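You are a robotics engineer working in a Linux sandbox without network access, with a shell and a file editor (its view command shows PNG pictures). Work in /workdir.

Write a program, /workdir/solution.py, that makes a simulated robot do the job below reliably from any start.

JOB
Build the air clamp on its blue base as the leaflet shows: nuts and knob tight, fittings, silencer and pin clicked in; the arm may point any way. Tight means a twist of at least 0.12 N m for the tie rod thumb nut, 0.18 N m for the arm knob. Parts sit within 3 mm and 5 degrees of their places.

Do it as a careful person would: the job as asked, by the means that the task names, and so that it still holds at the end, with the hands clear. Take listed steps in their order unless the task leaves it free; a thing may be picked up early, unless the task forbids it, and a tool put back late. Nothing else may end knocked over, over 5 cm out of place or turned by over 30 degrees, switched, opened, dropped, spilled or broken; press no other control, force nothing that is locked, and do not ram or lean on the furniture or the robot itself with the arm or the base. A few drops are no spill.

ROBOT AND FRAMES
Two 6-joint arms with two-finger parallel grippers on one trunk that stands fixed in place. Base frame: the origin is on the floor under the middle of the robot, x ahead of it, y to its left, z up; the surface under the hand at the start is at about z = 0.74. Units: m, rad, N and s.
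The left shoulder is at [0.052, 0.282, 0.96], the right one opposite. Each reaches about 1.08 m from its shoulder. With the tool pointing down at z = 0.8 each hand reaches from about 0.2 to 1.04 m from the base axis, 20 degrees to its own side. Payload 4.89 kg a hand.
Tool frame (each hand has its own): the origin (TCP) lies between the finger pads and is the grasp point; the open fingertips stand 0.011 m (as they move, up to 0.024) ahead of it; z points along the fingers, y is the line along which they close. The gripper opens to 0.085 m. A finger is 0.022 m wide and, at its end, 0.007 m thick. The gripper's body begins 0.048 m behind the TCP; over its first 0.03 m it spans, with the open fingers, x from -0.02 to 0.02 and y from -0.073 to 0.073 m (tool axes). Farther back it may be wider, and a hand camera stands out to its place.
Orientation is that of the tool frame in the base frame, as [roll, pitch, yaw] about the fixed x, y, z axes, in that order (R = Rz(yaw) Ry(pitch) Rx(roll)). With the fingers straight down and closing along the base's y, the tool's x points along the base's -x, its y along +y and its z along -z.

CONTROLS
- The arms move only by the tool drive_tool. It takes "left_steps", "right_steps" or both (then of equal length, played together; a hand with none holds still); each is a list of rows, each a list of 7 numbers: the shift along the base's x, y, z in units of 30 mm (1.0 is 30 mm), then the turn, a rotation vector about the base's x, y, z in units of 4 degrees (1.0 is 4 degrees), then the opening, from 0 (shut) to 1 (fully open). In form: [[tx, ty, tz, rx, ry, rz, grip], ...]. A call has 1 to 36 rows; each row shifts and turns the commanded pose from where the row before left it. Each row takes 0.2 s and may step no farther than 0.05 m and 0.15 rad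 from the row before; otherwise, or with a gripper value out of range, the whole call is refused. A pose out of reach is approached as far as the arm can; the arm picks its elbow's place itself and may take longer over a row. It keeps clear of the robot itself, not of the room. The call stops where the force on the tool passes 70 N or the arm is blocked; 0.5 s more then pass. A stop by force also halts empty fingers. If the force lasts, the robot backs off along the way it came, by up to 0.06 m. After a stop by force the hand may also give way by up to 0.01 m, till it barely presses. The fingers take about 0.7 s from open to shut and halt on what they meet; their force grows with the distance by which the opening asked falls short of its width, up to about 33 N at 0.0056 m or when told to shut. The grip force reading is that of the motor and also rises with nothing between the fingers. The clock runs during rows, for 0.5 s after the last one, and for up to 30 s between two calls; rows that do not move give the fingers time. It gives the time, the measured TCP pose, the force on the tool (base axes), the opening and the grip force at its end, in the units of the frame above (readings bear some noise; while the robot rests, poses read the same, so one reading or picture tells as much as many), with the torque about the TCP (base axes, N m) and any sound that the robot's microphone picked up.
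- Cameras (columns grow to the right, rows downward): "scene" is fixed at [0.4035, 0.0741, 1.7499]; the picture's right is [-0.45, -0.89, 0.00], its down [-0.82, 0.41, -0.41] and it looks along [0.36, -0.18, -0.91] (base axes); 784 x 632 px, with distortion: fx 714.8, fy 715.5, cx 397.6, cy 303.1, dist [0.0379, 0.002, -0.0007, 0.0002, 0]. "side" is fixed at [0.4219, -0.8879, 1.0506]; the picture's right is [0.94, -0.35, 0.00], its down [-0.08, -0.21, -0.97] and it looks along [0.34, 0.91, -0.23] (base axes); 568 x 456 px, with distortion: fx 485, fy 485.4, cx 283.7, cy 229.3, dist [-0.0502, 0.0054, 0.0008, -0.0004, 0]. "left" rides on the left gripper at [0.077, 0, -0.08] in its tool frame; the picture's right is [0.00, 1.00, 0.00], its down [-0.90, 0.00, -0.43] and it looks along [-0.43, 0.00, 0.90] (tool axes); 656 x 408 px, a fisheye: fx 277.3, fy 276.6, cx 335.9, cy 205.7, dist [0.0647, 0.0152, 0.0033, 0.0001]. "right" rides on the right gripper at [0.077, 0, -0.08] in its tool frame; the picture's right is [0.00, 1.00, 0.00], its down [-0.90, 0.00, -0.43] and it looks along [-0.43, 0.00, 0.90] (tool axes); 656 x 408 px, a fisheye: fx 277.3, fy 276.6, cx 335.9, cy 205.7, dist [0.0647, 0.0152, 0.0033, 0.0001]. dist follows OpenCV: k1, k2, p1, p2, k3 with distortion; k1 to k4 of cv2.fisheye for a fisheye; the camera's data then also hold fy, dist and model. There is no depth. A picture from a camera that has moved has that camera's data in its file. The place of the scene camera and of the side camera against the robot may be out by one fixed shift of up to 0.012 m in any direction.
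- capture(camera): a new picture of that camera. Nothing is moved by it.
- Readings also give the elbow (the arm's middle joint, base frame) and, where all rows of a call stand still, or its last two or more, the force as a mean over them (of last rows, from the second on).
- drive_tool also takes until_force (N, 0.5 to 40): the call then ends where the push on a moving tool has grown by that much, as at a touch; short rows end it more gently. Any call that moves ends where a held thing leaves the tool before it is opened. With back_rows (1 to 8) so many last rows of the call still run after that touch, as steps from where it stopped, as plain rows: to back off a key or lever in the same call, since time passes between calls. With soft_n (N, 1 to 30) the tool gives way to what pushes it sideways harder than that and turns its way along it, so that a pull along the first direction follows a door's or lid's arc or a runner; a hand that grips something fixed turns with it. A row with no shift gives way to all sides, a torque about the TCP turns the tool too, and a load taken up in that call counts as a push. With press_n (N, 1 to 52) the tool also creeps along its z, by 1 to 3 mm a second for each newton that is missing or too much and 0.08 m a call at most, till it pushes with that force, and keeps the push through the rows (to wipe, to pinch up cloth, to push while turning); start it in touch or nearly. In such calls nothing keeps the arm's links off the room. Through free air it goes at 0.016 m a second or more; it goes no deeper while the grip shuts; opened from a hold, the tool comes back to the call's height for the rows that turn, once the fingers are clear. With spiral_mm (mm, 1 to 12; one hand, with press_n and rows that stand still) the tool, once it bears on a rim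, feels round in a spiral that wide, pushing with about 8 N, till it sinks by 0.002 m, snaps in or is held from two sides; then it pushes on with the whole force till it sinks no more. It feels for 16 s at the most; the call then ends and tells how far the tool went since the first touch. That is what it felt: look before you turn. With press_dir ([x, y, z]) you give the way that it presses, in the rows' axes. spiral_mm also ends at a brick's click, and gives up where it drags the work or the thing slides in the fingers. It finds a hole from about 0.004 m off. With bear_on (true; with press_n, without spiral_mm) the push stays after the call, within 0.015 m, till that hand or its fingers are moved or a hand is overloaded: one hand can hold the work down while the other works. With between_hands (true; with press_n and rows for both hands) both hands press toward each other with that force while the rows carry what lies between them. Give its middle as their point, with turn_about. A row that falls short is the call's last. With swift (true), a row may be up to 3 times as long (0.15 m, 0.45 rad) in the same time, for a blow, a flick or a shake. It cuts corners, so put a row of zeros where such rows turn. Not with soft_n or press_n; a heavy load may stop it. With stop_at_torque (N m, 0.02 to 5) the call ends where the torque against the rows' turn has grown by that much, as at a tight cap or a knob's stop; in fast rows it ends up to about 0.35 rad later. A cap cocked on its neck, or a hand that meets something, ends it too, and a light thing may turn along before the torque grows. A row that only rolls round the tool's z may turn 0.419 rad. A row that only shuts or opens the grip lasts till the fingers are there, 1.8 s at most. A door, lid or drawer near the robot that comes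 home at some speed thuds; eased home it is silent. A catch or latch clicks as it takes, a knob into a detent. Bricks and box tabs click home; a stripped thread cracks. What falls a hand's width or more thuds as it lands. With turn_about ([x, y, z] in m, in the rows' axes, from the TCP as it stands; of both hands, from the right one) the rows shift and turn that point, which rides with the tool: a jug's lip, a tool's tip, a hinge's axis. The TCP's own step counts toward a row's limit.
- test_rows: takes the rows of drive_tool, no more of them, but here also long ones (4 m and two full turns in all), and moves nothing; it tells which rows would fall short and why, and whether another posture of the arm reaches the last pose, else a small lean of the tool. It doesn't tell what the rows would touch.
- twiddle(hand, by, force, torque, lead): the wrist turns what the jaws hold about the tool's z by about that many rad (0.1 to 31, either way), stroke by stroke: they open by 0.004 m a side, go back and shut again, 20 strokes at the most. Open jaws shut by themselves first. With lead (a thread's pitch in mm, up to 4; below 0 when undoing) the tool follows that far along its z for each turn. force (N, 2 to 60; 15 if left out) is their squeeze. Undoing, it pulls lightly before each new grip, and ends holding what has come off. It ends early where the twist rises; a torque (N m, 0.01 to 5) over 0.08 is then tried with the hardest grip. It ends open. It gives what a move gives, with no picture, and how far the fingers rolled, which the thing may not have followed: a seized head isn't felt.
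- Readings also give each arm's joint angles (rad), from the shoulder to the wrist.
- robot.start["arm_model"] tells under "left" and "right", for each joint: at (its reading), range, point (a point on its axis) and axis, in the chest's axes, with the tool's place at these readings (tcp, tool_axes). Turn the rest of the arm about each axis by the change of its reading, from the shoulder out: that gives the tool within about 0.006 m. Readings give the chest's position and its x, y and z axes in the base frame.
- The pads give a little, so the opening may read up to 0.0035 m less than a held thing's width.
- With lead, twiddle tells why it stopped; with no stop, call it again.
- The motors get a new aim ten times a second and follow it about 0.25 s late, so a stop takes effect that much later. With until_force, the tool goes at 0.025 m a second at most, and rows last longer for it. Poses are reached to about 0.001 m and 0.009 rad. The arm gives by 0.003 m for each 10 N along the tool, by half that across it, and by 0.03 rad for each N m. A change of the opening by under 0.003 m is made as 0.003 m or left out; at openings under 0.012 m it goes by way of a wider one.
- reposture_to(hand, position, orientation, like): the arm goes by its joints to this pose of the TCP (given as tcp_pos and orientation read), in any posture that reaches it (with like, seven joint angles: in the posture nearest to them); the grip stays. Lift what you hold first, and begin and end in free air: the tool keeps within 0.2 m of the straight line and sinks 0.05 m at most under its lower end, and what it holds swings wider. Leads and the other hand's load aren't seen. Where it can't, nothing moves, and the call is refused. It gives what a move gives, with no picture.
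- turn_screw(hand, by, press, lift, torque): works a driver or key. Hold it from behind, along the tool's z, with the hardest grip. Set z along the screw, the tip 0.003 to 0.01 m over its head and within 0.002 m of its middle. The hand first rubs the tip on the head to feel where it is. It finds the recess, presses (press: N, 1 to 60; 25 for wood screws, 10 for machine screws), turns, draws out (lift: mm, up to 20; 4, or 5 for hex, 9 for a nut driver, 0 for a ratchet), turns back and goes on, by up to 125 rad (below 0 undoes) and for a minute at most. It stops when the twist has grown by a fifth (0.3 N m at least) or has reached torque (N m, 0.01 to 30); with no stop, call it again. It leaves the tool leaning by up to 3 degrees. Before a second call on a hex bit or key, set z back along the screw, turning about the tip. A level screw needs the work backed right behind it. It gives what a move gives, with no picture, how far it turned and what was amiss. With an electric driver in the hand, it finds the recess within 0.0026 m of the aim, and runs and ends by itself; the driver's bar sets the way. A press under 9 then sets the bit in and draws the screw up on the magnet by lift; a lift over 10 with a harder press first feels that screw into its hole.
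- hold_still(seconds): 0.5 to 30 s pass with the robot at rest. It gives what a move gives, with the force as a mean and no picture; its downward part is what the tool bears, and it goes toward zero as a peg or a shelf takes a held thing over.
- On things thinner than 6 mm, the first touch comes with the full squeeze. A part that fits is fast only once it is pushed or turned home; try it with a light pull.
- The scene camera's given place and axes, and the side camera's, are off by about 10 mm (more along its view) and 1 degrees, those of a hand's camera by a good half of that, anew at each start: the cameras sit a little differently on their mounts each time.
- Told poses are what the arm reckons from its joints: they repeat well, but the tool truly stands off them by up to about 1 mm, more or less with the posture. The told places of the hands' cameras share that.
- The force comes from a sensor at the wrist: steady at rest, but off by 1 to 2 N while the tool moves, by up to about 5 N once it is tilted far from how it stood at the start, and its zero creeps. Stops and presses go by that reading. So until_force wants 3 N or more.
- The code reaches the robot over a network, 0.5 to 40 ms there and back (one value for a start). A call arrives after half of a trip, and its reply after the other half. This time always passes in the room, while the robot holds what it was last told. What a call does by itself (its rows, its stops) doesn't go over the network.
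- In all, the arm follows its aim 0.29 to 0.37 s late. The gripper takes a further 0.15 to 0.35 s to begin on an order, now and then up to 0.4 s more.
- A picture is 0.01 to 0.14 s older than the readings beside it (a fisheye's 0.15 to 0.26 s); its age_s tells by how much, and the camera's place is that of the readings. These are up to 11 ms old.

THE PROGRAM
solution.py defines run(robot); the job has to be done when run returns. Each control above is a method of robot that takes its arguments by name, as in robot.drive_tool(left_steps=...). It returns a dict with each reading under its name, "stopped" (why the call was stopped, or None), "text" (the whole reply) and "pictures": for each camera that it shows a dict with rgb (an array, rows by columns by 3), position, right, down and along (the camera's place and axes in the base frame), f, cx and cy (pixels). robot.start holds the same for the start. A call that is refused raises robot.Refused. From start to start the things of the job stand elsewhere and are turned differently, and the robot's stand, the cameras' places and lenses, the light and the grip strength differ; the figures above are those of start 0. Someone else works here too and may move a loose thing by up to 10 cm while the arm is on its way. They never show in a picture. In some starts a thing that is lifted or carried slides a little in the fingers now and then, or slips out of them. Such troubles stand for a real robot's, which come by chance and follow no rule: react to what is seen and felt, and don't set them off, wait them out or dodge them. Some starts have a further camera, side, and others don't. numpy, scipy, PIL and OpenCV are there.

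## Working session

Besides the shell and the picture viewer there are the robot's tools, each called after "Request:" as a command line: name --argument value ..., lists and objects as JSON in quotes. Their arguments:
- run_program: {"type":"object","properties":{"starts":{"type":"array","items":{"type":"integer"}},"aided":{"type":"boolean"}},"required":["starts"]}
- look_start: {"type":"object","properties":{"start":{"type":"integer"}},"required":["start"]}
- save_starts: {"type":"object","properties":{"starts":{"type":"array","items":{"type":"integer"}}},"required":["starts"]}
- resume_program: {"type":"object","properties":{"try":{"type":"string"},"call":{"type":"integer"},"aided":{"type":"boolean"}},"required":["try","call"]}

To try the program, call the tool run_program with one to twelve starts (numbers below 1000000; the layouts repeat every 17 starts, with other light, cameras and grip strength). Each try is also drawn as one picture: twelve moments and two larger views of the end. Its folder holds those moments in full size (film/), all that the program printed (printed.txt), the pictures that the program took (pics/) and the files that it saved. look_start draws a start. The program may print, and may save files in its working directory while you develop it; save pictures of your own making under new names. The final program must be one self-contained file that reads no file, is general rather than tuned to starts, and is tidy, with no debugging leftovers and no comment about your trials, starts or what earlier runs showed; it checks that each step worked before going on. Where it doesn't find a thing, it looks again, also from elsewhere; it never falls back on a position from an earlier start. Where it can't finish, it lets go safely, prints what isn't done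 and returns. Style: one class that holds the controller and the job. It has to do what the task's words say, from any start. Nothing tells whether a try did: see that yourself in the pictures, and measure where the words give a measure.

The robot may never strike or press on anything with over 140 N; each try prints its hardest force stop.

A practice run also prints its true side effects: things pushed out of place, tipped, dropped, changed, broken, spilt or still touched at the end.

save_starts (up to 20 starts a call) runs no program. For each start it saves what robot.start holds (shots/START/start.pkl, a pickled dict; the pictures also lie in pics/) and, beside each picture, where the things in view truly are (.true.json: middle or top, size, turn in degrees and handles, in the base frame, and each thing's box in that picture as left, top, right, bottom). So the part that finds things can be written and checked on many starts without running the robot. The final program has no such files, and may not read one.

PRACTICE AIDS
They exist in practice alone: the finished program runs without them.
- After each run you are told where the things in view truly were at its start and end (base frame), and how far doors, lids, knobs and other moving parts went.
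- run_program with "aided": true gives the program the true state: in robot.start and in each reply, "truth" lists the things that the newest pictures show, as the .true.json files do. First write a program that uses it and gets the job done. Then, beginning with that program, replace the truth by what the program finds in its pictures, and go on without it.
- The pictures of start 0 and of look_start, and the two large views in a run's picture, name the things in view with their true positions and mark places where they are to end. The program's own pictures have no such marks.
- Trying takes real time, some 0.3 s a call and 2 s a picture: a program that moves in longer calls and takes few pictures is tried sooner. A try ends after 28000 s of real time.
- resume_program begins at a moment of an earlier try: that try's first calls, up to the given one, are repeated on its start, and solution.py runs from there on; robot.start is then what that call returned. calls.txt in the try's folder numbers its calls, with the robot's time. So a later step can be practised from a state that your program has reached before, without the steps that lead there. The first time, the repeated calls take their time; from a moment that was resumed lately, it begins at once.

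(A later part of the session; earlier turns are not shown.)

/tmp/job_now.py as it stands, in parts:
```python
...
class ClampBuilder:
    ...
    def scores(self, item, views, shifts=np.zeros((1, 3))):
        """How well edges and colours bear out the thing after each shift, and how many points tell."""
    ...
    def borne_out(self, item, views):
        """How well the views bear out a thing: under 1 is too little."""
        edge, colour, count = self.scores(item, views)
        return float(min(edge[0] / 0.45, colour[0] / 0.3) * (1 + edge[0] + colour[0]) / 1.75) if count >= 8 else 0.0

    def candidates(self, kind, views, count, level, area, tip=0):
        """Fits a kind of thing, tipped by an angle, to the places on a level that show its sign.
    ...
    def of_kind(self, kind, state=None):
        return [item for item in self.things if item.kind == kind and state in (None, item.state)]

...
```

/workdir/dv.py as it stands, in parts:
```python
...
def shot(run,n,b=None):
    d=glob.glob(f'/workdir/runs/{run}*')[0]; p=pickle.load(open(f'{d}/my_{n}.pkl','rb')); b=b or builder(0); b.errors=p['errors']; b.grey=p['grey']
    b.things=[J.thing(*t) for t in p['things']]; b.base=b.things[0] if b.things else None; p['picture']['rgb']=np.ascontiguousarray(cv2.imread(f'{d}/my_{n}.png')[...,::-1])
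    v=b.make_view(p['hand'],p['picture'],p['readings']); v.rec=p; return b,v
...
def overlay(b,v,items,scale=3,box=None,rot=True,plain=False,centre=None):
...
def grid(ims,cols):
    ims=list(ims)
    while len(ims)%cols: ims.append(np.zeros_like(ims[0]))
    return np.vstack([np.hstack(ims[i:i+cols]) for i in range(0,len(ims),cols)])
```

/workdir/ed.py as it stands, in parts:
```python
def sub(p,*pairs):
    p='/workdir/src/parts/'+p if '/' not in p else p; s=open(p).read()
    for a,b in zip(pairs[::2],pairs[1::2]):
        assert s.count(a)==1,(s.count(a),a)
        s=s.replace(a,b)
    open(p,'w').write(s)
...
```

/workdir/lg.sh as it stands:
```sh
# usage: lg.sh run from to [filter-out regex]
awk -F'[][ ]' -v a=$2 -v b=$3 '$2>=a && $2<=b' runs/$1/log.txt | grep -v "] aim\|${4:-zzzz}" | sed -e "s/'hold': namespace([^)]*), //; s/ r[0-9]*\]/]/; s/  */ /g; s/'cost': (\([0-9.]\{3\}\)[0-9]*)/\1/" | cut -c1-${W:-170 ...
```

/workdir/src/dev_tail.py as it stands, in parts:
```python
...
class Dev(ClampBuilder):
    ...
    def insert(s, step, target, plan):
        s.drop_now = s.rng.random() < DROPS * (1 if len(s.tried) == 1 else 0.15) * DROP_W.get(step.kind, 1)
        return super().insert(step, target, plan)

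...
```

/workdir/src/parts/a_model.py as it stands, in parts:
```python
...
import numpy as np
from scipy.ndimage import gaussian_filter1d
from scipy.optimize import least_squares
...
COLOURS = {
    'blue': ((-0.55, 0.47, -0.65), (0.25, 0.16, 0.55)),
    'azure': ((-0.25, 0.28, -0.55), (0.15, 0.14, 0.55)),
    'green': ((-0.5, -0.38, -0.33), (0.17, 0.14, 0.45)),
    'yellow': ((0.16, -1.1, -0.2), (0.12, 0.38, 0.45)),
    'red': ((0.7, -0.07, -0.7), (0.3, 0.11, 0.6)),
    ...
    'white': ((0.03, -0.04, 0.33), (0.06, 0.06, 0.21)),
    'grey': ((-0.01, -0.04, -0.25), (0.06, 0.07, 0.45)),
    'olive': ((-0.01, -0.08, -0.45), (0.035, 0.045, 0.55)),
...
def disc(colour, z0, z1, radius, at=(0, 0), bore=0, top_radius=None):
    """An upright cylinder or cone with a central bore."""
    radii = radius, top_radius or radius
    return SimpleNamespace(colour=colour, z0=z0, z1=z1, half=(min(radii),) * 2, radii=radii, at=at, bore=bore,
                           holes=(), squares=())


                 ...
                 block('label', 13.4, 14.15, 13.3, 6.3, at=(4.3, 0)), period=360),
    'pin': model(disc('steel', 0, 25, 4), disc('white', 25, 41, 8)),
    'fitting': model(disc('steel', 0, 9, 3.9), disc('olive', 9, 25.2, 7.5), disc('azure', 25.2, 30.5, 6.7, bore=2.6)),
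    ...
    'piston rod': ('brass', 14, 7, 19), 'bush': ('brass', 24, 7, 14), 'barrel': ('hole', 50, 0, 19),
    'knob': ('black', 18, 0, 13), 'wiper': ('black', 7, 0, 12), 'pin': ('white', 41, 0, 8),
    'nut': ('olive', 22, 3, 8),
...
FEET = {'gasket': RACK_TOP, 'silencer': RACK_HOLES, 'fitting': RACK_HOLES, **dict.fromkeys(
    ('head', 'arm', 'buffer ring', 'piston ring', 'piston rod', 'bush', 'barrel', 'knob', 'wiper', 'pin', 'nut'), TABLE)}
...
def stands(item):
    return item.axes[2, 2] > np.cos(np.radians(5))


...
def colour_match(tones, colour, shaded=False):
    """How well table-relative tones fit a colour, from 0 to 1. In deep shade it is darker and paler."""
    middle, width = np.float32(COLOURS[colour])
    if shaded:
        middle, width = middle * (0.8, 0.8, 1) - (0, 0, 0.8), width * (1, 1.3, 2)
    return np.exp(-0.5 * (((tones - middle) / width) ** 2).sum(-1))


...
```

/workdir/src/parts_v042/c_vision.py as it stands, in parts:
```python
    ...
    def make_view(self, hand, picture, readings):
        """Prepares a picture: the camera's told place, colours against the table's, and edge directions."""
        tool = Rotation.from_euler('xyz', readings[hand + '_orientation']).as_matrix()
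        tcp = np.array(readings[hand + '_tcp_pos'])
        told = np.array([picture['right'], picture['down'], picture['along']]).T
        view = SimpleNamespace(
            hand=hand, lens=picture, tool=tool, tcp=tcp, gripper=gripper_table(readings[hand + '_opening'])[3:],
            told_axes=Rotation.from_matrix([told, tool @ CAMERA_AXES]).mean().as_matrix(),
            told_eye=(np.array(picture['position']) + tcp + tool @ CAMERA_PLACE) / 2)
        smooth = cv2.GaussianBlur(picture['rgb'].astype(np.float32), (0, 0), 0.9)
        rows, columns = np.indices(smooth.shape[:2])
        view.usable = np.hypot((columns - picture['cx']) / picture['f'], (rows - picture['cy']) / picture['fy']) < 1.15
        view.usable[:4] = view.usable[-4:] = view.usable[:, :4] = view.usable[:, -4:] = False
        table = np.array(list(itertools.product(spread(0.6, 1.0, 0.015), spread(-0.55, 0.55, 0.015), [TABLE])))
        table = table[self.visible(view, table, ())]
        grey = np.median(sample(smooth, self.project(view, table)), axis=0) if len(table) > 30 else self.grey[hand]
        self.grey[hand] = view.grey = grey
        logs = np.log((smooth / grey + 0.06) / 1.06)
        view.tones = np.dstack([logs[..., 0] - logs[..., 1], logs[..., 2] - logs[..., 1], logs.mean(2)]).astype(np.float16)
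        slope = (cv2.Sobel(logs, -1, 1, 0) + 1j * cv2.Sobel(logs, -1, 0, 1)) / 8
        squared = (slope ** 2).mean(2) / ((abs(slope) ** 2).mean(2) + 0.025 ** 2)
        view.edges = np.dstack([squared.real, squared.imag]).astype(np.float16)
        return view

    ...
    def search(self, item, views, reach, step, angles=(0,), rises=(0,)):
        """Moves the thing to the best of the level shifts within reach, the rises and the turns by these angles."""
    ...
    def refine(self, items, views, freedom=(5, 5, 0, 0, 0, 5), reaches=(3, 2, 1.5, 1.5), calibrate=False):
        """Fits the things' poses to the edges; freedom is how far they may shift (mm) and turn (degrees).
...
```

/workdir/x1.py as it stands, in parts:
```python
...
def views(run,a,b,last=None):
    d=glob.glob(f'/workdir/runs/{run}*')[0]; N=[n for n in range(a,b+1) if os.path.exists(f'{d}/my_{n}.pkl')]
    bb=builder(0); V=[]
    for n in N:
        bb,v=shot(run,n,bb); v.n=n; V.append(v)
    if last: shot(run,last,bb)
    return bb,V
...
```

```bash
cd /workdir && cat src/dev_tail.py; cat dv.py | head -80; cat x1.py x2.py | head -80
```

```text
# ======================================================================= development harness
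import pickle as _pk, time as _tm, traceback as _tb, os as _os, resource as _rs
np.set_printoptions(precision=3, suppress=True, linewidth=400)


NAMES = {'nut': 'tie rod thumb nut', 'gasket': 'cylinder gasket', 'buffer ring': 'buffer ring', 'barrel': 'cylinder barrel', 'piston rod': 'piston rod', 'piston ring': 'piston ring',
         'head': 'cylinder head', 'bush': 'rod bush', 'wiper': 'rod wiper', 'arm': 'clamp arm', 'knob': 'arm knob', 'pin': 'pressure pin', 'fitting': 'air fitting', 'silencer': 'silencer'}


DROP_W = {'nut': 1.1, 'gasket': 1.3, 'buffer ring': 0.4, 'wiper': 0.6, 'piston ring': 0.6, 'barrel': 0.7, 'arm': 1.5, 'knob': 1.6, 'pin': 1.6, 'piston rod': 1.4, 'bush': 1.3}


class Spy:
    def __init__(s, robot, log, n=0):
        s.r, s.n, s.log, s.start, s.Refused, s.truth, s.t = robot, n, log, robot.start, robot.Refused, None, 0

    def __getattr__(s, name):
        f = getattr(s.r, name)

        def call(**kw):
            s.n += 1
            r = f(**kw)
            s.t = r.get('time', s.t)
            if name == 'capture':
                s.truth = r.get('truth')
            if r.get('stopped') and 'changed by as much' not in r['stopped'] or r.get('heard'):
                s.log('CALL', name, (r.get('stopped') or '')[:120], r.get('heard'))
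            return r
        return call


class Dev(ClampBuilder):
    def __init__(s, robot):
        s.file, s.t0 = open('log.txt', 'w'), _tm.time()
        super().__init__(Spy(robot, s.note))
        s.rng = np.random.default_rng(sum(int(p['rgb'].sum()) for p in robot.start['pictures'].values()) + SEED)
        if RESUME:
            state = _pk.load(open(RESUME, 'rb'))
            s.robot.n = state.pop('n')
            vars(s).update(state)
            for item in s.things + s.lost:
                item.model = MODELS[item.kind]
                item.proof, item.moved = getattr(item, 'proof', 1.0), False
            for hand in SIDE:
                if np.linalg.norm(s.tool(hand)[0] - s.aims[hand].place) > 0.005:
                    s.reckon_aim(hand)
                    s.asked[hand] = min(s.opening(hand), 0.085)
                    s.at_work = hand if abs(s.tool(hand)[0][1]) < 0.55 else s.at_work

    def prepare(s):
        if not RESUME:
            super().prepare()

    def note(s, *words):
        if words[0] == 'aim' and not VERBOSE:
            return
        if words[0] == 'route' and words[1] == 0:
            return
        text = ' '.join(f'{w:.2f}' if isinstance(w, float) else str(w).replace('\n', '') for w in words)
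        print(f'[{s.robot.n} {s.robot.t:.0f}s r{_tm.time() - s.t0:.0f}]', text.replace('np.float64', '').replace('array', ''), file=s.file, flush=True)
        if words[0] in ('TROUBLE', 'fallen_'):
            print(s.done, s.robot.n, text[:100])

    def mark(s):
        s.note('=== STEP', s.done, STEPS[s.done].kind, 'MB', _rs.getrusage(0).ru_maxrss // 1024)
        slim = lambda items: [SimpleNamespace(**{**vars(i), 'model': None}) for i in items]
        things = slim(s.things)
        _pk.dump(dict(n=s.robot.n, asked=s.asked, errors=s.errors, grey=s.grey, things=things, lost=slim(s.lost), base=things[0],
                      at_work=s.at_work, aims=s.aims, done=s.done), open(f'state{s.done}.pkl', 'wb'))
        if s.done == STOP_AT:
            raise SystemExit

    def look(s, hand):
        picture = s.robot.capture(camera=hand)['pictures'][hand]
        n = s.robot.n
        cv2.imwrite(f'my_{n}.png', picture['rgb'][..., ::-1])
        _pk.dump(dict(hand=hand, picture={k: v for k, v in picture.items() if k != 'rgb'}, truth=s.robot.truth, errors=s.errors, grey=s.grey,
                      readings={k: v for k, v in s.readings.items() if k.startswith(hand)}, done=s.done,
                      held=s.held and next(i for i, t in enumerate(s.things) if t is s.held.item),
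                      things=[(t.kind, t.place, t.axes, t.state) for t in s.things]), open(f'my_{n}.pkl', 'wb'))
        return s.make_view(hand, picture, s.readings)

    def insert(s, step, target, plan):
        s.drop_now = s.rng.random() < DROPS * (1 if len(s.tried) == 1 else 0.15) * DROP_W.get(step.kind, 1)
        return super().insert(step, target, plan)

    def follow(s, hand, stations, opening=None):
        if getattr(s, 'drop_now', False) and s.held:
            s.drop_now, poses = False, []
            for start, end in zip(stations, stations[1:]):
                poses += [drawn_in(hand, pose) for pose in between(start, end, 0.03, 7, eased=True)]
            k = int(s.rng.integers(3, max(4, min(16, len(poses) - 2))))
            s.note('FORCED DROP', s.held.item.kind, k, len(poses))
            s.drive(hand, poses[:k - 2])
            s.asked[hand] = s.held.width + 0.008
            s.drive(hand, poses[k - 2:k + 2], rest=1)
            s.set_fingers(hand, 0)
        super().follow(hand, stations, opening)

    def true_of(s, item):
        T = [t for t in s.robot.truth or [] if t['name'] == NAMES.get(item.kind)]
        if T:
            t = min(T, key=lambda t: np.linalg.norm(np.array(t['centre']) - item.place))
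            return (np.r_[t['centre'][:2], t['foot_top_z'][0]] - item.place) * 1000, t.get('yaw'), t.get('tilt')

    def lose(s, item):
        s.robot.capture(camera='scene')
        s.note('LOST', item.kind, item.place, [(t['centre'], t.get('yaw'), t.get('tilt')) for t in s.robot.truth or [] if t['name'] == NAMES.get(item.kind)])
        super().lose(item)

    def study(s, item, view):
        s.note('truth-est', s.true_of(item))



def run(robot):
    dev = Dev(robot)
    try:
        dev.build()
    except SystemExit:
        print('stopped at', STOP_AT)
    except Exception:
        print(_tb.format_exc()[-900:])
        dev.note(_tb.format_exc())
    print('calls', dev.robot.n, 'real', round(_tm.time() - dev.t0), 'cpu', round(_tm.process_time()))
import numpy as np, cv2, pickle, glob, sys, time, types, importlib.util
np.set_printoptions(precision=2, suppress=True, linewidth=200)
def source(): return ''.join(open(f).read() for f in sorted(glob.glob('/workdir/src/parts/*.py')))
open('/tmp/job_now.py','w').write(source())
sp=importlib.util.spec_from_file_location('job','/tmp/job_now.py'); J=importlib.util.module_from_spec(sp); sp.loader.exec_module(J)
from t1 import truth
SETS={0:'runs/027_start0',**{i:f'runs/028_start{i}' for i in (1,2,3,4,5,6,10,14)}}
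NAMES={'tie rod thumb nut':'nut','cylinder gasket':'gasket','buffer ring':'buffer ring','cylinder barrel':'barrel','piston rod':'piston rod','piston ring':'piston ring','cylinder head':'head','rod bush':'bush','rod wiper':'wiper','clamp arm':'arm','arm knob':'knob'}
J.ClampBuilder.note=lambda s,*w: VERB and print(*w)
VERB=[]
def shot(run,n,b=None):
    d=glob.glob(f'/workdir/runs/{run}*')[0]; p=pickle.load(open(f'{d}/my_{n}.pkl','rb')); b=b or builder(0); b.errors=p['errors']; b.grey=p['grey']
    b.things=[J.thing(*t) for t in p['things']]; b.base=b.things[0] if b.things else None; p['picture']['rgb']=np.ascontiguousarray(cv2.imread(f'{d}/my_{n}.png')[...,::-1])
    v=b.make_view(p['hand'],p['picture'],p['readings']); v.rec=p; return b,v
def builder(s=0):
    return J.ClampBuilder(types.SimpleNamespace(start=pickle.load(open(f'shots/{s%17}/start.pkl','rb'))))
def load(s):
    b=builder(s); V=[]
    for k,p in enumerate(pickle.load(open(SETS[s]+'/my_views.pkl','rb'))):
        p['rgb']=np.ascontiguousarray(cv2.imread(f'{SETS[s]}/my_{k}.png')[...,::-1]); v=b.make_view(p['hand'],p,p['now']); v.tag=p['tag']; v.k=k; V.append(v)
    return b,V
def true_thing(t):
    k=NAMES[t['name']]; yaw=t['yaw']-(90 if k in('gasket','barrel','head') else 0); R=J.turn(yaw)
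    p=np.r_[t['centre'][:2],t['foot_top_z'][0]]
    return J.thing(k,p,R)
def overlay(b,v,items,scale=3,box=None,rot=True,plain=False,centre=None):
    im=cv2.resize(np.clip((v.lens['rgb']*128./v.grey)[...,::-1],0,255).astype(np.uint8),None,fx=scale,fy=scale,interpolation=cv2.INTER_CUBIC); U=[]
    for it in items:
        P,u,n=b.seen_edges(v,it); U.append(u)
        if not plain:
            for q in (u+.5)*scale-.5: cv2.circle(im,(int(q[0]*16),int(q[1]*16)),14,(255,0,255),-1,cv2.LINE_AA,4)
    if box:
        it=items[0]; c=b.project(v,it.place+it.axes[:,2]*it.model.height/2 if centre is None else centre)*scale
        x=int(np.clip(c[0]-box[0]/2,0,im.shape[1]-box[0])); y=int(np.clip(c[1]-box[1]/2,0,im.shape[0]-box[1])); im=im[y:y+box[1],x:x+box[0]]
    return np.ascontiguousarray(im[::-1,::-1] if rot else im)
def grid(ims,cols):
    ims=list(ims)
    while len(ims)%cols: ims.append(np.zeros_like(ims[0]))
    return np.vstack([np.hstack(ims[i:i+cols]) for i in range(0,len(ims),cols)])
from dv import *
import os
def views(run,a,b,last=None):
    d=glob.glob(f'/workdir/runs/{run}*')[0]; N=[n for n in range(a,b+1) if os.path.exists(f'{d}/my_{n}.pkl')]
    bb=builder(0); V=[]
    for n in N:
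        bb,v=shot(run,n,bb); v.n=n; V.append(v)
    if last: shot(run,last,bb)
    return bb,V
if __name__=='__main__':
    VERB.append(1)
    b,V=views('035_start15',0,68,103 if os.path.exists('runs/035_start15/my_103.pkl') else 104)
    print(len(V),[t.kind for t in b.things])
    print(b.seeds(J.SIGNS['arm'],J.TABLE,V,J.WORK_AREA,7))
    b.find('arm',V)
    it=J.thing('arm',[.638,-.194,.74],J.turn(-105)); near=b.nearest_views(it,V,5)
    for k in (0,180):
        it=J.thing('arm',[.638,-.194,.74],J.turn(-105+k)); b.refine([it],near); print(b.borne_out(it,near),b.scores(it,near),it.place)
    cv2.imwrite('v/a.png',grid([overlay(b,v,[it],2,(400,300)) for v in near],3))
from dv import *
def state(run,k):
    d=glob.glob(f'/workdir/runs/{run}*')[0]; b=builder(0); st=pickle.load(open(f'{d}/state{k}.pkl','rb')); vars(b).update(st)
    for t in b.things+b.lost: t.model=J.MODELS[t.kind]; t.moved=False
    return b
if __name__=='__main__':
    b=state('032_start8',14); arm=b.of_kind('arm')[0]; print(arm.place,J.heading(arm))
    for t in b.things:
        if t is not arm and np.linalg.norm(t.place[:2]-arm.place[:2])<.2: print(t.kind,t.place*1000,J.heading(t))
    for hand in J.SIDE:
      for hold in J.GRIPS['arm']:
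        for tilt in (0,20,-20):
            for c,p in b.grip_poses(hand,arm,hold,tilt,.015): print(hand,hold.yaw,tilt,p,b.clearance(hand,p,hold.width+.013,b.obstacles())*1000)
    print(b.plan(arm))
```

```bash
cd /workdir && W=230 ./lg.sh 046_start85 600 720 "stroke\|route 0" | head -70; grep -n "DROP\|drop" runs/046_start85/log.txt | head; tail -30 runs/046_start85/printed.txt | cut -c1-300
```

```text
[601 1405s] gripped silencer 14.10 13.80
[602 1405s] truth-est None
[602 1405s] slide silencer 0.86 1.04
[605 1414s] truth-est None
[605 1414s] slide silencer 0.43 1.13
[607 1416s] touch silencer [-0.004 -0.005 6.596] [0.1, -0.9, 0.4] 0
[608 1419s] CALL drive_tool stopped in row 8 (right hand): it sank and bears again, or is held from two sides; the commanded pose is now the measure None
[608 1419s] press 4 {'spiral_mm': 2} 0.60 None True
[609 1420s] spiral silencer [-0.259 -0.196 0.005] [-0.5, -0.4, 1.1]
[613 1430s] top silencer -0.59 right [ 0.818 -0.059 0.821 -0.775 14. ]
[614 1433s] CALL drive_tool snap
[614 1433s] press 20 {} 17.10 snap False
[615 1434s] pressed [ 0.132 0.628 -1.687]
[618 1437s] follow head 1 [ 0.27 -0.778 0. ] -0.66 3.10
[618 1437s] === STEP 17 fitting MB 329
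[618 1437s] plan fitting [ 0.724 -0.311 0.761] 1.85 right take [ 0.72 -0.311 0.799 -0. 14. ] put [ 0.811 -0.025 0.796 -0.775 14. ] 0 aside 0.00
[620 1447s] confirm fitting 1.42 [-0.134 0.338 0. ] -0.00
[623 1452s] gripped fitting 14.70 15.00
[624 1452s] truth-est None
[624 1452s] slide fitting 0.26 0.90
[627 1459s] truth-est None
[627 1459s] slide fitting -0.65 0.95
[629 1462s] touch fitting [-0.216 0.068 0.029] [0.1, -0.4, 1.6] 0
[633 1472s] top fitting -0.09 right [ 0.819 -0.025 0.814 -0.775 14. ]
[634 1474s] press 20 {} 17.80 None False
[635 1475s] pressed [ 0.929 0.367 -0.987]
[636 1478s] CALL drive_tool snap
[636 1478s] press 26 {} 14.60 snap False
[637 1479s] pressed [ 0.729 -0.333 -2.387]
[640 1482s] follow head 1 [ 0.018 -0.718 -0. ] -0.81 2.82
[640 1482s] === STEP 18 fitting MB 329
[640 1482s] plan fitting [ 0.724 -0.351 0.761] 1.75 right take [ 0.72 -0.351 0.799 -0.001 14. ] put [ 0.81 -0.094 0.796 14.225 14. ] 0 aside 0.00
[642 1489s] confirm fitting 1.69 [-0.42 0.232 0. ] -0.00
[645 1494s] gripped fitting 14.70 15.00
[646 1494s] truth-est None
[646 1494s] slide fitting -0.59 1.33
[649 1501s] truth-est None
[649 1501s] slide fitting -0.22 0.95
[651 1504s] touch fitting [-0.001 -0.296 0.309] [0.5, -0.6, 1.3] 0
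[655 1515s] top fitting -0.19 right [ 0.818 -0.093 0.814 -0.775 14. ]
[656 1517s] press 20 {} 16.90 None False
[657 1518s] pressed [-0.066 0.125 -1.187]
[658 1520s] CALL drive_tool snap
[658 1520s] press 26 {} 14.90 snap False
[659 1522s] pressed [-0.066 -0.075 -2.287]
[662 1524s] follow head 1 [ 0.144 -0.42 0. ] -0.05 3.19
[662 1524s] === STEP 19 pin MB 329
[668 1537s] arm 1.99 96.59 [ -1.556 -0.716 128. ]
[668 1537s] plan pin [ 0.968 -0.084 0.74 ] 4.47 right take [ 0.964 -0.086 0.793 -150. -16. ] put [ 0.857 -0.004 0.911 -90.775 -16. ] 0 aside 0.00
[671 1552s] confirm pin 0.07 [ 0.282 -0.477 -0. ] -0.00
[672 1552s] LOST pin [ 0.968 -0.084 0.74 ] []
[672 1552s] TROUBLE the pin is not where it was
[681 1576s] fallen pin [((0.39), ([968., -84., 773.]), 0)]
[687 1611s] fallen pin [((0.4), ([968., -84., 773.]), 0)]
122:[202 468s r642] FORCED DROP bush 6 22
227:[428 999s r1404] FORCED DROP nut 7 16
8 206 TROUBLE the bush slipped out of the fingers
13 432 TROUBLE the nut slipped out of the fingers
19 672 TROUBLE the pin is not where it was
19 773 TROUBLE the pin was not found
19 867 TROUBLE the pin was not found
19 961 TROUBLE the pin was not found
19 1049 TROUBLE the pin was not found
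19 1143 TROUBLE the pin was not found
19 1243 TROUBLE the pin was not found
19 1337 TROUBLE the pin was not found
19 1419 TROUBLE the pin was not found
19 1513 TROUBLE the pin was not found
Stopped, as the pin was not found. Not done: pin
calls 1516 real 5342 cpu 1045
```

```bash
cd /workdir && grep -n "find pin\|stock" runs/046_start85/log.txt | cut -c1-200; grep "fallen pin" runs/046_start85/log.txt | cut -c1-200 | head -20; cat > b1.py <<'E'
from x1 import *
import os
N=[n for n in range(669,690) if os.path.exists(f'runs/046_start85/my_{n}.pkl')]
print(N)
ims=[]
b,v=shot('046_start85',N[0]); pin=b.of_kind('pin')[0]
for n in N[:6]:
    b,v=shot('046_start85',n); b.things=[t for t in b.things if t.kind!='pin']
    print(n,b.scores(pin,[v]),v.grey)
    ims.append(overlay(b,v,[pin],3,(420,380),plain=n!=N[0] and False))
    ims.append(overlay(b,v,[pin],3,(420,380),plain=True))
cv2.imwrite('v/a.png',grid(ims,4))
E
python b1.py
```

```text
15:[68 132s r304] find pin [1.82, 0.1, 0.08, 0.04, 0.02]
17:[68 132s r332] stock {} {'left': ([[ 0.004, -0.002,  0.005],       [ 0.003, -0.007,  0.008],       [ 0.   , -0.   ,  0.   ]]), 'right': ([[ 0.001,  0.004, -0.01 ],       [ 0.005,  0.01 , -0.   ],  
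[681 1576s r2442] fallen pin [((0.39), ([968., -84., 773.]), 0)]
[687 1611s r2492] fallen pin [((0.4), ([968., -84., 773.]), 0)]
[721 1685s r2617] fallen pin [((0.38), ([890., -11., 873.]), 1), ((0.35), ([968., -84., 773.]), 0)]
[727 1732s r2674] fallen pin []
[733 1762s r2715] fallen pin [((0.35), ([968., -84., 773.]), 0)]
[767 1838s r2831] fallen pin [((0.44), ([968., -84., 773.]), 0)]
[773 1886s r2874] fallen pin [((0.35), ([968., -84., 773.]), 0)]
[781 1914s r2908] fallen pin [((0.43), ([968., -84., 773.]), 0)]
[787 1943s r2935] fallen pin [((0.38), ([968., -85., 773.]), 0)]
[821 2015s r3029] fallen pin [((0.39), ([968., -84., 773.]), 0)]
[827 2054s r3063] fallen pin []
[861 2125s r3162] fallen pin [((0.45), ([968., -84., 773.]), 0)]
[867 2171s r3205] fallen pin [((0.36), ([968., -84., 773.]), 0)]
[875 2197s r3256] fallen pin [((0.39), ([968., -84., 773.]), 0)]
[881 2226s r3288] fallen pin [((0.36), ([968., -84., 773.]), 0)]
[915 2299s r3390] fallen pin [((0.36), ([968., -84., 773.]), 0)]
[921 2345s r3430] fallen pin []
[955 2417s r3522] fallen pin [((0.47), ([968., -84., 773.]), 0)]
[961 2459s r3557] fallen pin [((0.37), ([968., -84., 773.]), 0)]
[969 2484s r3592] fallen pin [((0.4), ([968., -84., 773.]), 0)]
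[671, 677, 679, 681, 683, 685, 687]
671 (array([0.782]), array([0.019]), 45) [156.993 150.695 135.923]
677 (array([0.515]), array([0.146]), 57) [144.604 138.422 125.518]
679 (array([0.587]), array([0.135]), 58) [151.133 144.796 130.451]
681 (array([0.611]), array([0.094]), 55) [153.606 147.373 133.381]
683 (array([0.61]), array([0.152]), 57) [153.177 146.795 132.928]
685 (array([0.62]), array([0.118]), 57) [155.506 148.902 134.189]
```

View /workdir/v/a.png

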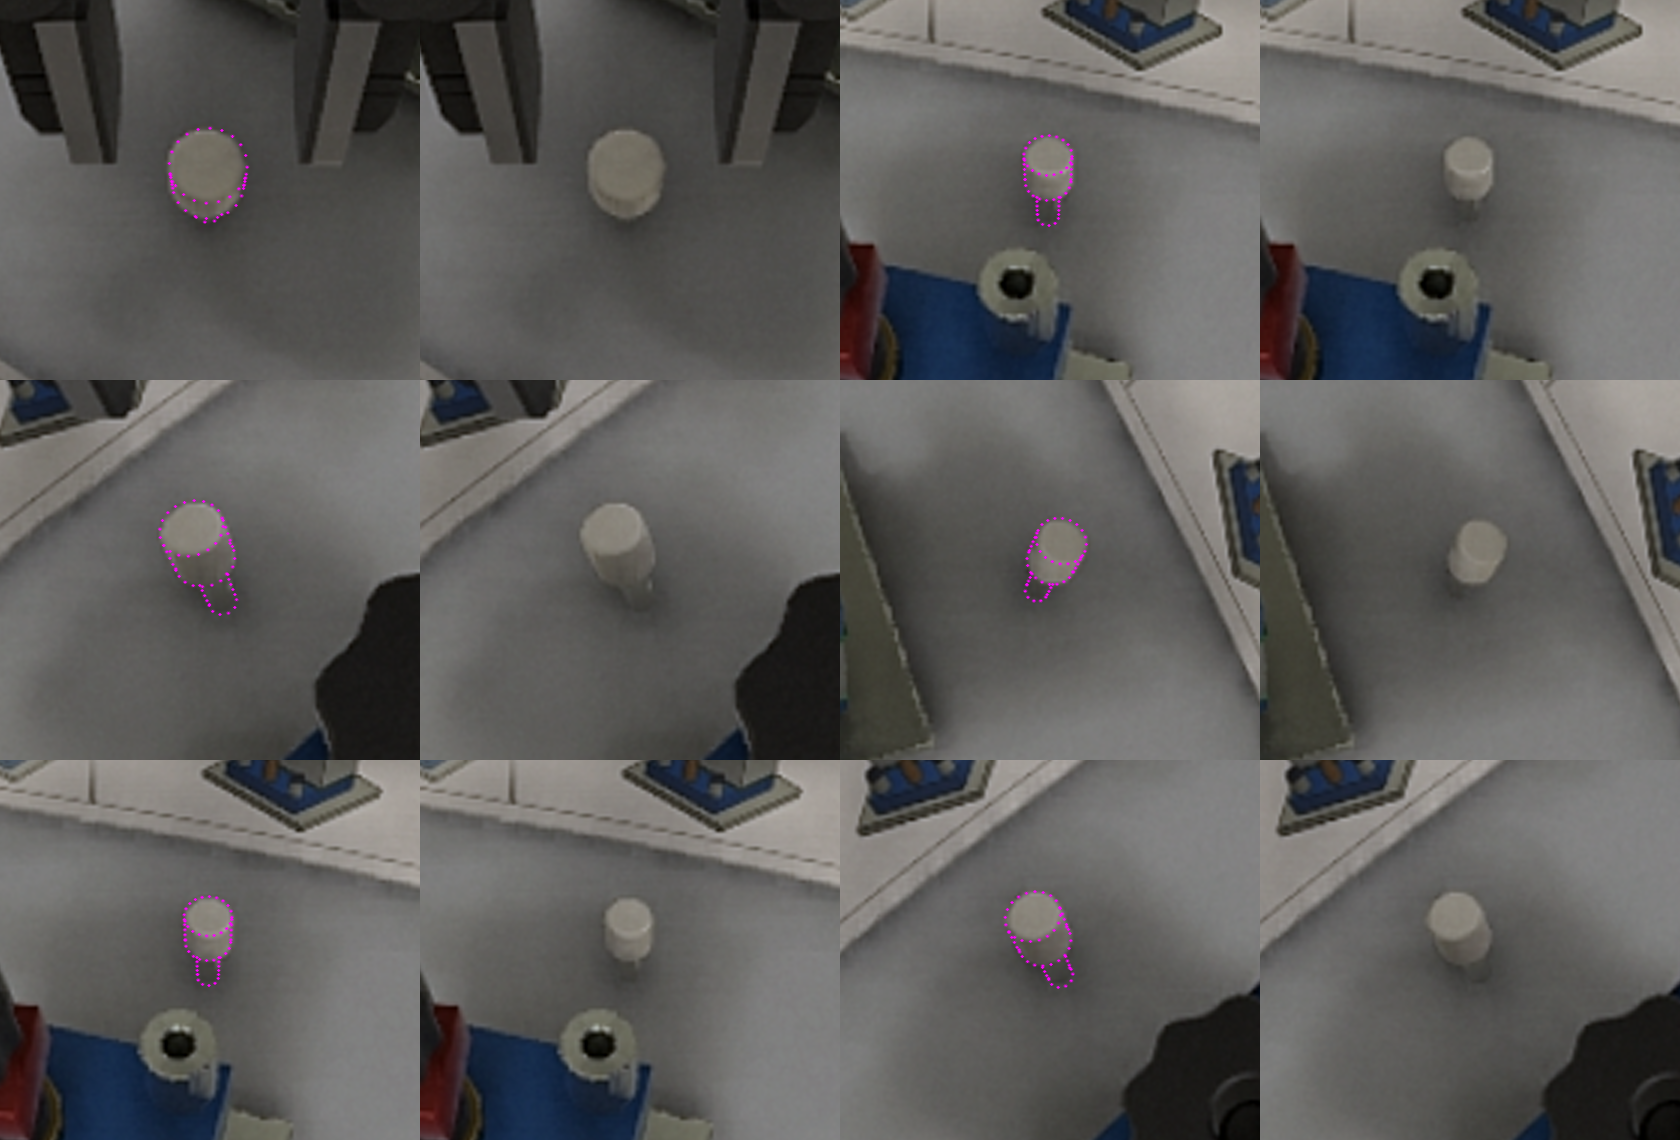

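```bash
cd /workdir && cat > b2.py <<'E'
import glob,re,collections,numpy as np
C=collections.defaultdict(list); F=collections.defaultdict(list)
for f in sorted(glob.glob('runs/0[34][0-9]_start*/log.txt')):
    run=f.split('/')[1]
    if int(run[:3])<37: continue
    for l in open(f):
        m=re.match(r'\[(\d+) .*?\] confirm ([a-z ]+) ([-0-9.]+) ',l)
        if m: C[m[2]].append((float(m[3]),run,int(m[1])))
        m=re.match(r'\[(\d+) .*?\] find ([a-z ]+) \[(.*)\]',l)
        if m and m[3]: F[m[2]].append(([float(x) for x in m[3].split(',')],run,int(m[1])))
for k,v in C.items():
    w=np.array([x[0] for x in v]); print(k,len(v),np.percentile(w,[10,25,50]).round(2),[(a,b[:3]+'_'+b[9:],c) for a,b,c in sorted(v) if 0.3<a<1.25][:9])
N={'nut':4,'gasket':2,'buffer ring':2,'fitting':2}
print()
for k,v in F.items():
    n=N.get(k,1); a=[(x[0][n-1],x[1][:3]+'_'+x[1][9:]) for x in v if len(x[0])>=n]; b=[(x[0][n],x[1][:3]+'_'+x[1][9:]) for x in v if len(x[0])>n]
    print(k,sorted(a)[:4],'|',sorted(b)[::-1][:3])
E
python b2.py
```

```text
buffer ring 187 [1.79 2.16 2.48] []
gasket 199 [2.84 2.96 3.03] []
barrel 105 [1.35 1.93 2.1 ] [(0.33, '037_19', 120), (0.33, '040_46', 458), (0.4, '040_46', 610), (0.44, '040_46', 534), (0.45, '046_86', 132), (0.72, '040_42', 102), (1.11, '046_86', 150)]
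piston rod 97 [1.64 1.89 2.  ] [(0.5, '038_30', 136), (0.91, '046_88', 176), (0.95, '046_76', 138), (1.1, '046_88', 135), (1.14, '046_88', 189)]
piston ring 88 [2.7  2.9  2.99] [(0.34, '046_76', 129)]
head 107 [2.13 2.94 3.24] [(0.79, '042_71', 293)]
bush 95 [2.16 2.36 2.6 ] [(0.81, '046_81', 238)]
wiper 77 [2.61 2.78 2.88] []
nut 438 [1.2  1.5  1.73] [(0.43, '039_35', 557), (0.43, '039_38', 629), (0.43, '041_59', 501), (0.44, '039_36', 612), (0.49, '046_76', 746), (0.54, '039_38', 948), (0.61, '039_35', 627), (0.61, '039_38', 774), (0.61, '042_75', 340)]
arm 82 [1.19 2.67 2.78] [(0.57, '046_77', 1196), (0.66, '046_77', 876), (0.68, '046_77', 764), (0.72, '046_77', 604), (0.79, '046_77', 982), (0.94, '046_77', 1125), (0.97, '046_77', 1054), (1.07, '046_77', 909)]
knob 89 [2.45 2.54 2.66] []
silencer 109 [1.64 1.75 2.02] [(1.22, '038_24', 547)]
fitting 199 [1.09 1.34 1.54] [(0.36, '039_41', 766), (0.74, '046_84', 429), (0.81, '039_41', 828), (0.82, '039_41', 761), (0.93, '039_41', 838), (0.93, '040_51', 637), (0.93, '046_84', 429), (0.94, '039_41', 858), (0.94, '040_51', 637)]
pin 109 [0.59 1.16 1.69] [(0.48, '040_51', 812), (0.49, '040_51', 787), (0.61, '039_34', 823), (0.67, '037_17', 602), (0.7, '037_17', 627), (0.7, '038_29', 674), (0.78, '040_47', 730), (0.78, '040_47', 782), (0.87, '038_29', 632)]

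gasket [(2.69, '041_61'), (2.73, '041_58'), (2.77, '037_19'), (2.78, '037_12')] | [(2.97, '038_31'), (2.97, '038_30'), (2.95, '046_76')]
silencer [(1.19, '039_38'), (1.21, '038_22'), (1.21, '039_34'), (1.24, '038_11')] | [(0.6, '042_90'), (0.56, '046_82'), (0.56, '040_53')]
fitting [(0.95, '046_78'), (1.02, '041_59'), (1.04, '041_57'), (1.05, '042_70')] | [(0.6, '042_90'), (0.56, '042_75'), (0.56, '042_73')]
head [(1.89, '037_19'), (1.92, '040_53'), (2.13, '040_49'), (2.21, '040_42')] | [(0.4, '041_65'), (0.25, '038_31'), (0.17, '040_43')]
arm [(1.4, '037_11'), (2.33, '038_28'), (2.34, '046_82'), (2.36, '040_48')] | [(2.71, '038_21'), (2.7, '041_55'), (2.7, '039_38')]
buffer ring [(0.51, '037_11'), (2.23, '040_42'), (2.28, '040_53'), (2.3, '042_68')] | [(0.69, '039_37'), (0.68, '042_66'), (0.62, '042_68')]
piston ring [(2.46, '038_26'), (2.49, '041_60'), (2.57, '040_43'), (2.62, '040_42')] | [(0.45, '042_66'), (0.43, '039_37'), (0.4, '037_19')]
piston rod [(1.67, '037_11'), (1.69, '040_42'), (1.75, '041_57'), (1.75, '046_88')] | [(0.48, '041_59'), (0.47, '040_49'), (0.45, '038_25')]
bush [(1.99, '038_22'), (2.1, '039_39'), (2.13, '038_25'), (2.14, '039_34')] | [(0.82, '046_80'), (0.79, '041_63'), (0.75, '041_62')]
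barrel [(1.81, '037_19'), (2.0, '041_56'), (2.01, '042_73'), (2.04, '038_22')] | [(0.71, '038_24'), (0.55, '038_25'), (0.51, '046_77')]
knob [(2.35, '039_39'), (2.36, '037_20'), (2.38, '038_22'), (2.43, '039_33')] | [(1.58, '040_52'), (1.52, '037_17'), (1.48, '046_86')]
wiper [(2.11, '037_20'), (2.21, '037_10'), (2.25, '040_45'), (2.26, '046_88')] | [(1.84, '037_20'), (1.29, '046_88'), (1.2, '040_51')]
pin [(0.85, '046_83'), (0.91, '040_49'), (0.93, '042_66'), (1.14, '039_32')] | [(0.64, '042_68'), (0.62, '046_82'), (0.6, '046_80')]
nut [(-0.11, '041_62'), (0.0, '040_52'), (0.98, '040_52'), (1.02, '041_62')] | [(1.88, '038_21'), (1.86, '039_36'), (1.8, '042_73')]
```

```bash
cd /workdir && cp -r src/parts src/parts_v046 && cat ed.py && cat > b3.py <<'E'
from x1 import *
import re
# pin confirm views and initial finds
res=[]
for f in sorted(glob.glob('runs/0[34][0-9]_start*/log.txt')):
    run=f.split('/')[1]
    if int(run[:3])<37: continue
    for l in open(f):
        m=re.match(r'\[(\d+) .*?\] confirm pin ([-0-9.]+) ',l)
        if m and os.path.exists(f'runs/{run}/my_{m[1]}.pkl'):
            try: b,v=shot(run+'/',int(m[1]))
            except Exception as e: continue
            pin=b.of_kind('pin')
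            if not pin: continue
            pin=pin[0]; b.search(pin,[v],.004,.001); b.refine([pin],[v],reaches=(2,1.5)); e,c,_=b.scores(pin,[v])
            res.append((round(b.borne_out(pin,[v]),2),float(m[2]),round(float(e[0]),2),round(float(c[0]),2),run[:3]+'_'+run[9:],int(m[1]),J.stands(pin)))
for r in sorted(res)[:32]: print(r)
print(np.percentile([r[0] for r in res],[10,25,50]),np.percentile([r[1] for r in res],[10,25,50]))
E
python - <<'E'
import sys; sys.path.insert(0,'/workdir')
from ed import *
sub('a_model.py',"from scipy.ndimage import gaussian_filter1d","from scipy.ndimage import gaussian_filter1d, percentile_filter",
"""    'grey': ((-0.01""","""    'ivory': ((0.03, -0.04, 0.36), (0.06, 0.06, 0.21)),
    'grey': ((-0.01""",
"disc('white', 25, 41, 8)","disc('ivory', 25, 41, 8)",
"'pin': ('white', 41, 0, 8)","'pin': ('ivory', 41, 0, 8)",
"""    \"\"\"How well table-relative tones fit a colour, from 0 to 1. In deep shade it is darker and paler.\"\"\"
    middle, width = np.float32(COLOURS[colour])
""","""    \"\"\"How well table-relative tones fit a colour, from 0 to 1. In deep shade it is darker and paler.

    Ivory differs from the table by little but its brightness, so that is taken against the table close by.
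    \"\"\"
    tones, (middle, width) = tones[..., [0, 1, 3 if colour == 'ivory' else 2]], np.float32(COLOURS[colour])
""")
sub('c_vision.py',"""        view.tones = np.dstack([logs[..., 0] - logs[..., 1], logs[..., 2] - logs[..., 1], logs.mean(2)]).astype(np.float16)
""","""        red, green, blue, brightness = *np.moveaxis(logs, 2, 0), logs.mean(2)
        shade = cv2.resize(percentile_filter(brightness[4::8, 4::8], 60, 11), brightness.shape[::-1]).clip(-0.6, 0)
        view.tones = np.dstack([red - green, blue - green, brightness, np.minimum(brightness - shade, 0.45)]).astype(np.float16)
""")
E
time python b3.py
```

```text
def sub(p,*pairs):
    p='/workdir/src/parts/'+p if '/' not in p else p; s=open(p).read()
    for a,b in zip(pairs[::2],pairs[1::2]):
        assert s.count(a)==1,(s.count(a),a)
        s=s.replace(a,b)
    open(p,'w').write(s)
def swap(p,start,end,new):
    p='/workdir/src/parts/'+p if '/' not in p else p; s=open(p).read()
    assert s.count(start)==1,(s.count(start),start)
    i=s.index(start); j=s.index(end,i+len(start)) if end else len(s)
    open(p,'w').write(s[:i]+new+s[j:])Traceback (most recent call last):
  File "/workdir/b3.py", line 18, in <module>
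    print(np.percentile([r[0] for r in res],[10,25,50]),np.percentile([r[1] for r in res],[10,25,50]))
          ~~~~~~~~~~~~~^^^^^^^^^^^^^^^^^^^^^^^^^^^^^^^^
    return _quantile_unchecked(
        a, q, axis, out, overwrite_input, method, keepdims, weights)
    return _ureduce(a,
                    func=_quantile_ureduce_func,
    ...<5 lines>...
                    overwrite_input=overwrite_input,
                    method=method)
    r = func(a, **kwargs)
    result = _quantile(arr,
                       quantiles=q,
    ...<2 lines>...
                       out=out,
                       weights=wgt)
    slices_having_nans = np.isnan(arr[-1, ...])
                                  ~~~^^^^^^^^^
IndexError: index -1 is out of bounds for axis 0 with size 0

real	0m0.869s
user	0m0.932s
sys	0m0.129s
```

```bash
cd /workdir && sed -i "s|d=glob.glob(f'/workdir/runs/{run}\*')\[0\]; p=|d=sorted(glob.glob(f'/workdir/runs/{run}*'))[0]; p=|" dv.py && sed -i "s|shot(run+'/',|shot(run,|" b3.py && time python b3.py
```

```text
(0.0, 0.0, 0.0, 0.22, '038_29', 645, np.True_)
(0.0, 0.0, 0.0, 0.25, '040_47', 753, np.True_)
(0.0, 0.0, 0.0, 0.31, '040_48', 839, np.True_)
(0.0, 0.01, 0.02, 0.0, '045_71', 205, np.True_)
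(0.0, 0.01, 0.18, 0.0, '042_71', 305, np.True_)
(0.01, 0.01, 0.01, 0.16, '039_37', 780, np.True_)
(0.01, 0.01, 0.01, 0.2, '046_78', 1001, np.True_)
(0.7, 0.78, 0.36, 0.23, '040_47', 782, np.False_)
(0.88, 0.95, 0.47, 0.27, '046_82', 904, np.False_)
(0.9, 0.91, 0.38, 0.45, '046_78', 1031, np.False_)
(0.94, 0.78, 0.4, 0.43, '040_47', 730, np.False_)
(0.96, 0.98, 0.42, 0.38, '039_34', 789, np.True_)
(1.02, 1.1, 0.48, 0.3, '046_82', 969, np.False_)
(1.04, 0.87, 0.45, 0.38, '038_29', 632, np.False_)
(1.08, 1.14, 0.56, 0.3, '039_37', 804, np.False_)
(1.09, 1.09, 0.47, 0.36, '037_20', 621, np.True_)
(1.14, 1.1, 0.49, 0.35, '041_54', 682, np.True_)
(1.17, 1.16, 0.45, 0.58, '040_48', 827, np.False_)
(1.18, 0.07, 0.57, 0.33, '046_78', 915, np.False_)
(1.18, 1.21, 0.5, 0.38, '046_88', 735, np.True_)
(1.22, 1.15, 0.5, 0.45, '040_48', 868, np.False_)
(1.26, 1.21, 0.5, 0.5, '040_47', 793, np.True_)
(1.3, 1.25, 0.52, 0.46, '046_82', 934, np.False_)
(1.3, 1.33, 0.48, 0.66, '046_82', 980, np.True_)
(1.33, 1.44, 0.53, 0.44, '046_78', 989, np.False_)
(1.36, 1.39, 0.53, 0.48, '040_47', 742, np.False_)
(1.36, 1.58, 0.53, 0.5, '039_36', 495, np.True_)
(1.38, 1.41, 0.54, 0.49, '040_42', 857, np.True_)
(1.42, 1.45, 0.52, 0.61, '039_32', 738, np.True_)
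(1.42, 1.47, 0.56, 0.47, '040_47', 699, np.True_)
(1.44, 1.44, 0.53, 0.59, '038_26', 620, np.True_)
(1.44, 1.45, 0.58, 0.39, '039_33', 920, np.False_)
[0.956 1.38  1.74 ] [0.586 1.16  1.69 ]
real	0m10.973s
user	0m10.383s
sys	0m0.704s
```

```bash
cd /workdir && cat > b4.py <<'E'
from x1 import *
from x2 import state
import re
runs=sys.argv[2].split(',') if len(sys.argv)>2 else '046_start83 040_start49 042_start66 039_start32 042_start68 046_start82 046_start80 046_start85 046_start78 041_start59 041_start57 042_start70 042_start90 038_start22 037_start19 040_start52'.split()
kind=sys.argv[1]
for run in runs:
    log=open(f'runs/{run}/log.txt').read()
    m=re.search(r'\[(\d+) .*?\] find '+kind+r' (\[.*\])',log); n=int(m[1])
    b,V=views(run,0,n)
    nxt=min(k for k in range(n+1,n+60) if os.path.exists(f'runs/{run}/my_{k}.pkl'))
    shot(run,nxt,b)
    true=b.of_kind(kind); order=list(J.FEET)
    b.things=[t for t in b.things if t.kind not in order[order.index(kind):]]
    t0=time.time()
    fits=sorted([(round(b.borne_out(i,near),2),round(min(np.linalg.norm(i.place-t.place) for t in true)*1000,1) if true else None) for i,near in b.candidates(kind,V,len(true) or 1,J.FEET[kind],J.WORK_AREA)],reverse=True)
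    print(run,m[2][:30],'->',[(float(a),float(c)) for a,c in fits[:len(true)+2]],round(time.time()-t0,1))
E
time python b4.py pin
```

```text
046_start83 [0.85, 0.13, 0.05, -0.13, -0.1 -> [(0.87, 0.1), (0.29, 401.7), (0.11, 339.1)] 0.9
040_start49 [0.91, 0.12, 0.07, 0.02, -0.09 -> [(0.97, 0.0), (0.12, 926.7), (0.02, 424.9)] 0.6
042_start66 [0.93, 0.22, -0.05, -0.06, -0. -> [(0.98, 0.5), (0.22, 332.9), (0.06, 408.4)] 0.7
039_start32 [1.14, 0.09, -0.02, -0.08, -0. -> [(1.17, 1.1), (0.14, 343.5), (0.01, 427.1)] 1.0
042_start68 [1.99, 0.64, 0.12, 0.09, 0.06] -> [(1.94, 0.1), (0.61, 663.3), (0.07, 728.3)] 0.9
046_start82 [1.78, 0.62, 0.07, 0.06, 0.05] -> [(1.8, 0.2), (0.58, 997.3), (0.13, 595.7)] 0.6
046_start80 [1.66, 0.6, 0.01, 0.0, 0.0] -> [(1.81, 0.2), (0.54, 889.1), (0.03, 794.0)] 0.8
046_start85 [1.82, 0.1, 0.08, 0.04, 0.02] -> [(1.92, 0.2), (0.08, 264.2), (0.05, 746.6)] 0.9
046_start78 [1.59, 0.01, -0.01, -0.03, -0. -> [(1.56, 0.1), (0.06, 41.8), (0.02, 395.3)] 0.9
041_start59 [1.95, 0.12, 0.1, 0.06, -0.17] -> [(1.95, 0.2), (0.14, 311.1), (0.08, 651.4)] 1.0
041_start57 [1.43, 0.35, 0.26, 0.11, 0.06] -> [(1.54, 0.2), (0.22, 431.5), (0.2, 480.6)] 1.0
042_start70 [1.58, 0.6, 0.1, 0.04, -0.03] -> [(1.59, 0.1), (0.65, 825.8), (0.11, 689.8)] 0.7
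042_start90 [1.69, 0.38, 0.13, 0.05, -0.01 -> [(1.9, 0.0), (0.34, 938.3), (0.05, 956.1)] 0.8
038_start22 [1.64, 0.38, 0.04, 0.0, -0.16] -> [(1.63, 0.1), (0.37, 934.8), (0.28, 449.7)] 0.8
037_start19 [1.73, 0.42, 0.02, -0.0, -0.15 -> [(1.77, 0.4), (0.57, 832.6), (0.15, 688.1)] 0.9
040_start52 [1.82, 0.03, 0.02, -0.04, -0.1 -> [(1.88, 0.2), (0.11, 389.3), (0.04, 773.1)] 0.9
real	0m54.128s
user	0m52.820s
sys	0m1.120s
```

```bash
cd /workdir && W=260 ./lg.sh 046_start83 600 680 "stroke" | head -50
```

```text
[615 1495s] tighten [0.04, -0.18, 0.14] -33.00 27.20 None
[619 1501s] CALL drive_tool stopped in row 3 (left hand): the torque grew by the amount asked; the commanded pose is now the measured one None
[625 1517s] tighten [0.05, -0.32, 0.24] -31.80 27.20 None
[629 1523s] CALL drive_tool stopped in row 3 (left hand): the torque grew by the amount asked; the commanded pose is now the measured one None
[635 1533s] CALL drive_tool stopped in row 12 (left hand): the torque grew by the amount asked; the commanded pose is now the measured one None
[635 1533s] tighten [0.07, -0.26, 0.01] 3.21 27.60 stopped in row 12 (left hand): the torque grew by the amount asked; the commanded pose is now the measured one
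[642 1545s] follow head 1 [ 1.082 -0.477 -0. ] -1.13 2.46
[642 1545s] === STEP 16 silencer MB 335
[642 1545s] plan silencer [ 0.724 -0.29 0.761] 2.45 left take [ 0.722 -0.289 0.799 -45.8 18. ] put [ 0.811 0.04 0.796 -0.021 18. ] 0 aside 0.00
[644 1553s] confirm silencer 1.80 [-0.463 0.817 0. ] -1.00
[647 1558s] gripped silencer 13.60 13.80
[648 1558s] truth-est None
[648 1558s] slide silencer 0.59 0.81
[649 1559s] FORCED DROP silencer 12 26
[651 1564s] CALL drive_tool thud
[653 1566s] LOST silencer [ 0.776 -0.098 0.851] []
[653 1566s] TROUBLE the silencer slipped out of the fingers
[661 1581s] fallen silencer [((1.4), ([ 784., -161., 748.]), 86)]
[661 1581s] plan silencer [ 0.778 -0.181 0.747] 4.23 left take [ 0.785 -0.157 0.767 -107.45 26. ] put None 0 aside 0.00
[663 1593s] confirm silencer 1.84 [-0.494 -0.311 -0. ] -110.31
[663 1593s] route -0.01
[663 1593s] TROUBLE the left hand has no free way
[671 1613s] follow head 3 [ 0.265 -0.696 -0. ] -0.11 2.05
[671 1613s] plan silencer [ 0.777 -0.181 0.747] 4.14 left take [ 0.786 -0.158 0.767 -110.306 26. ] put None 0 aside 0.00
[673 1616s] confirm silencer 1.83 [ 0.321 0.128 -0. ] -109.41
[673 1616s] route -0.01
[673 1616s] TROUBLE the left hand has no free way
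```

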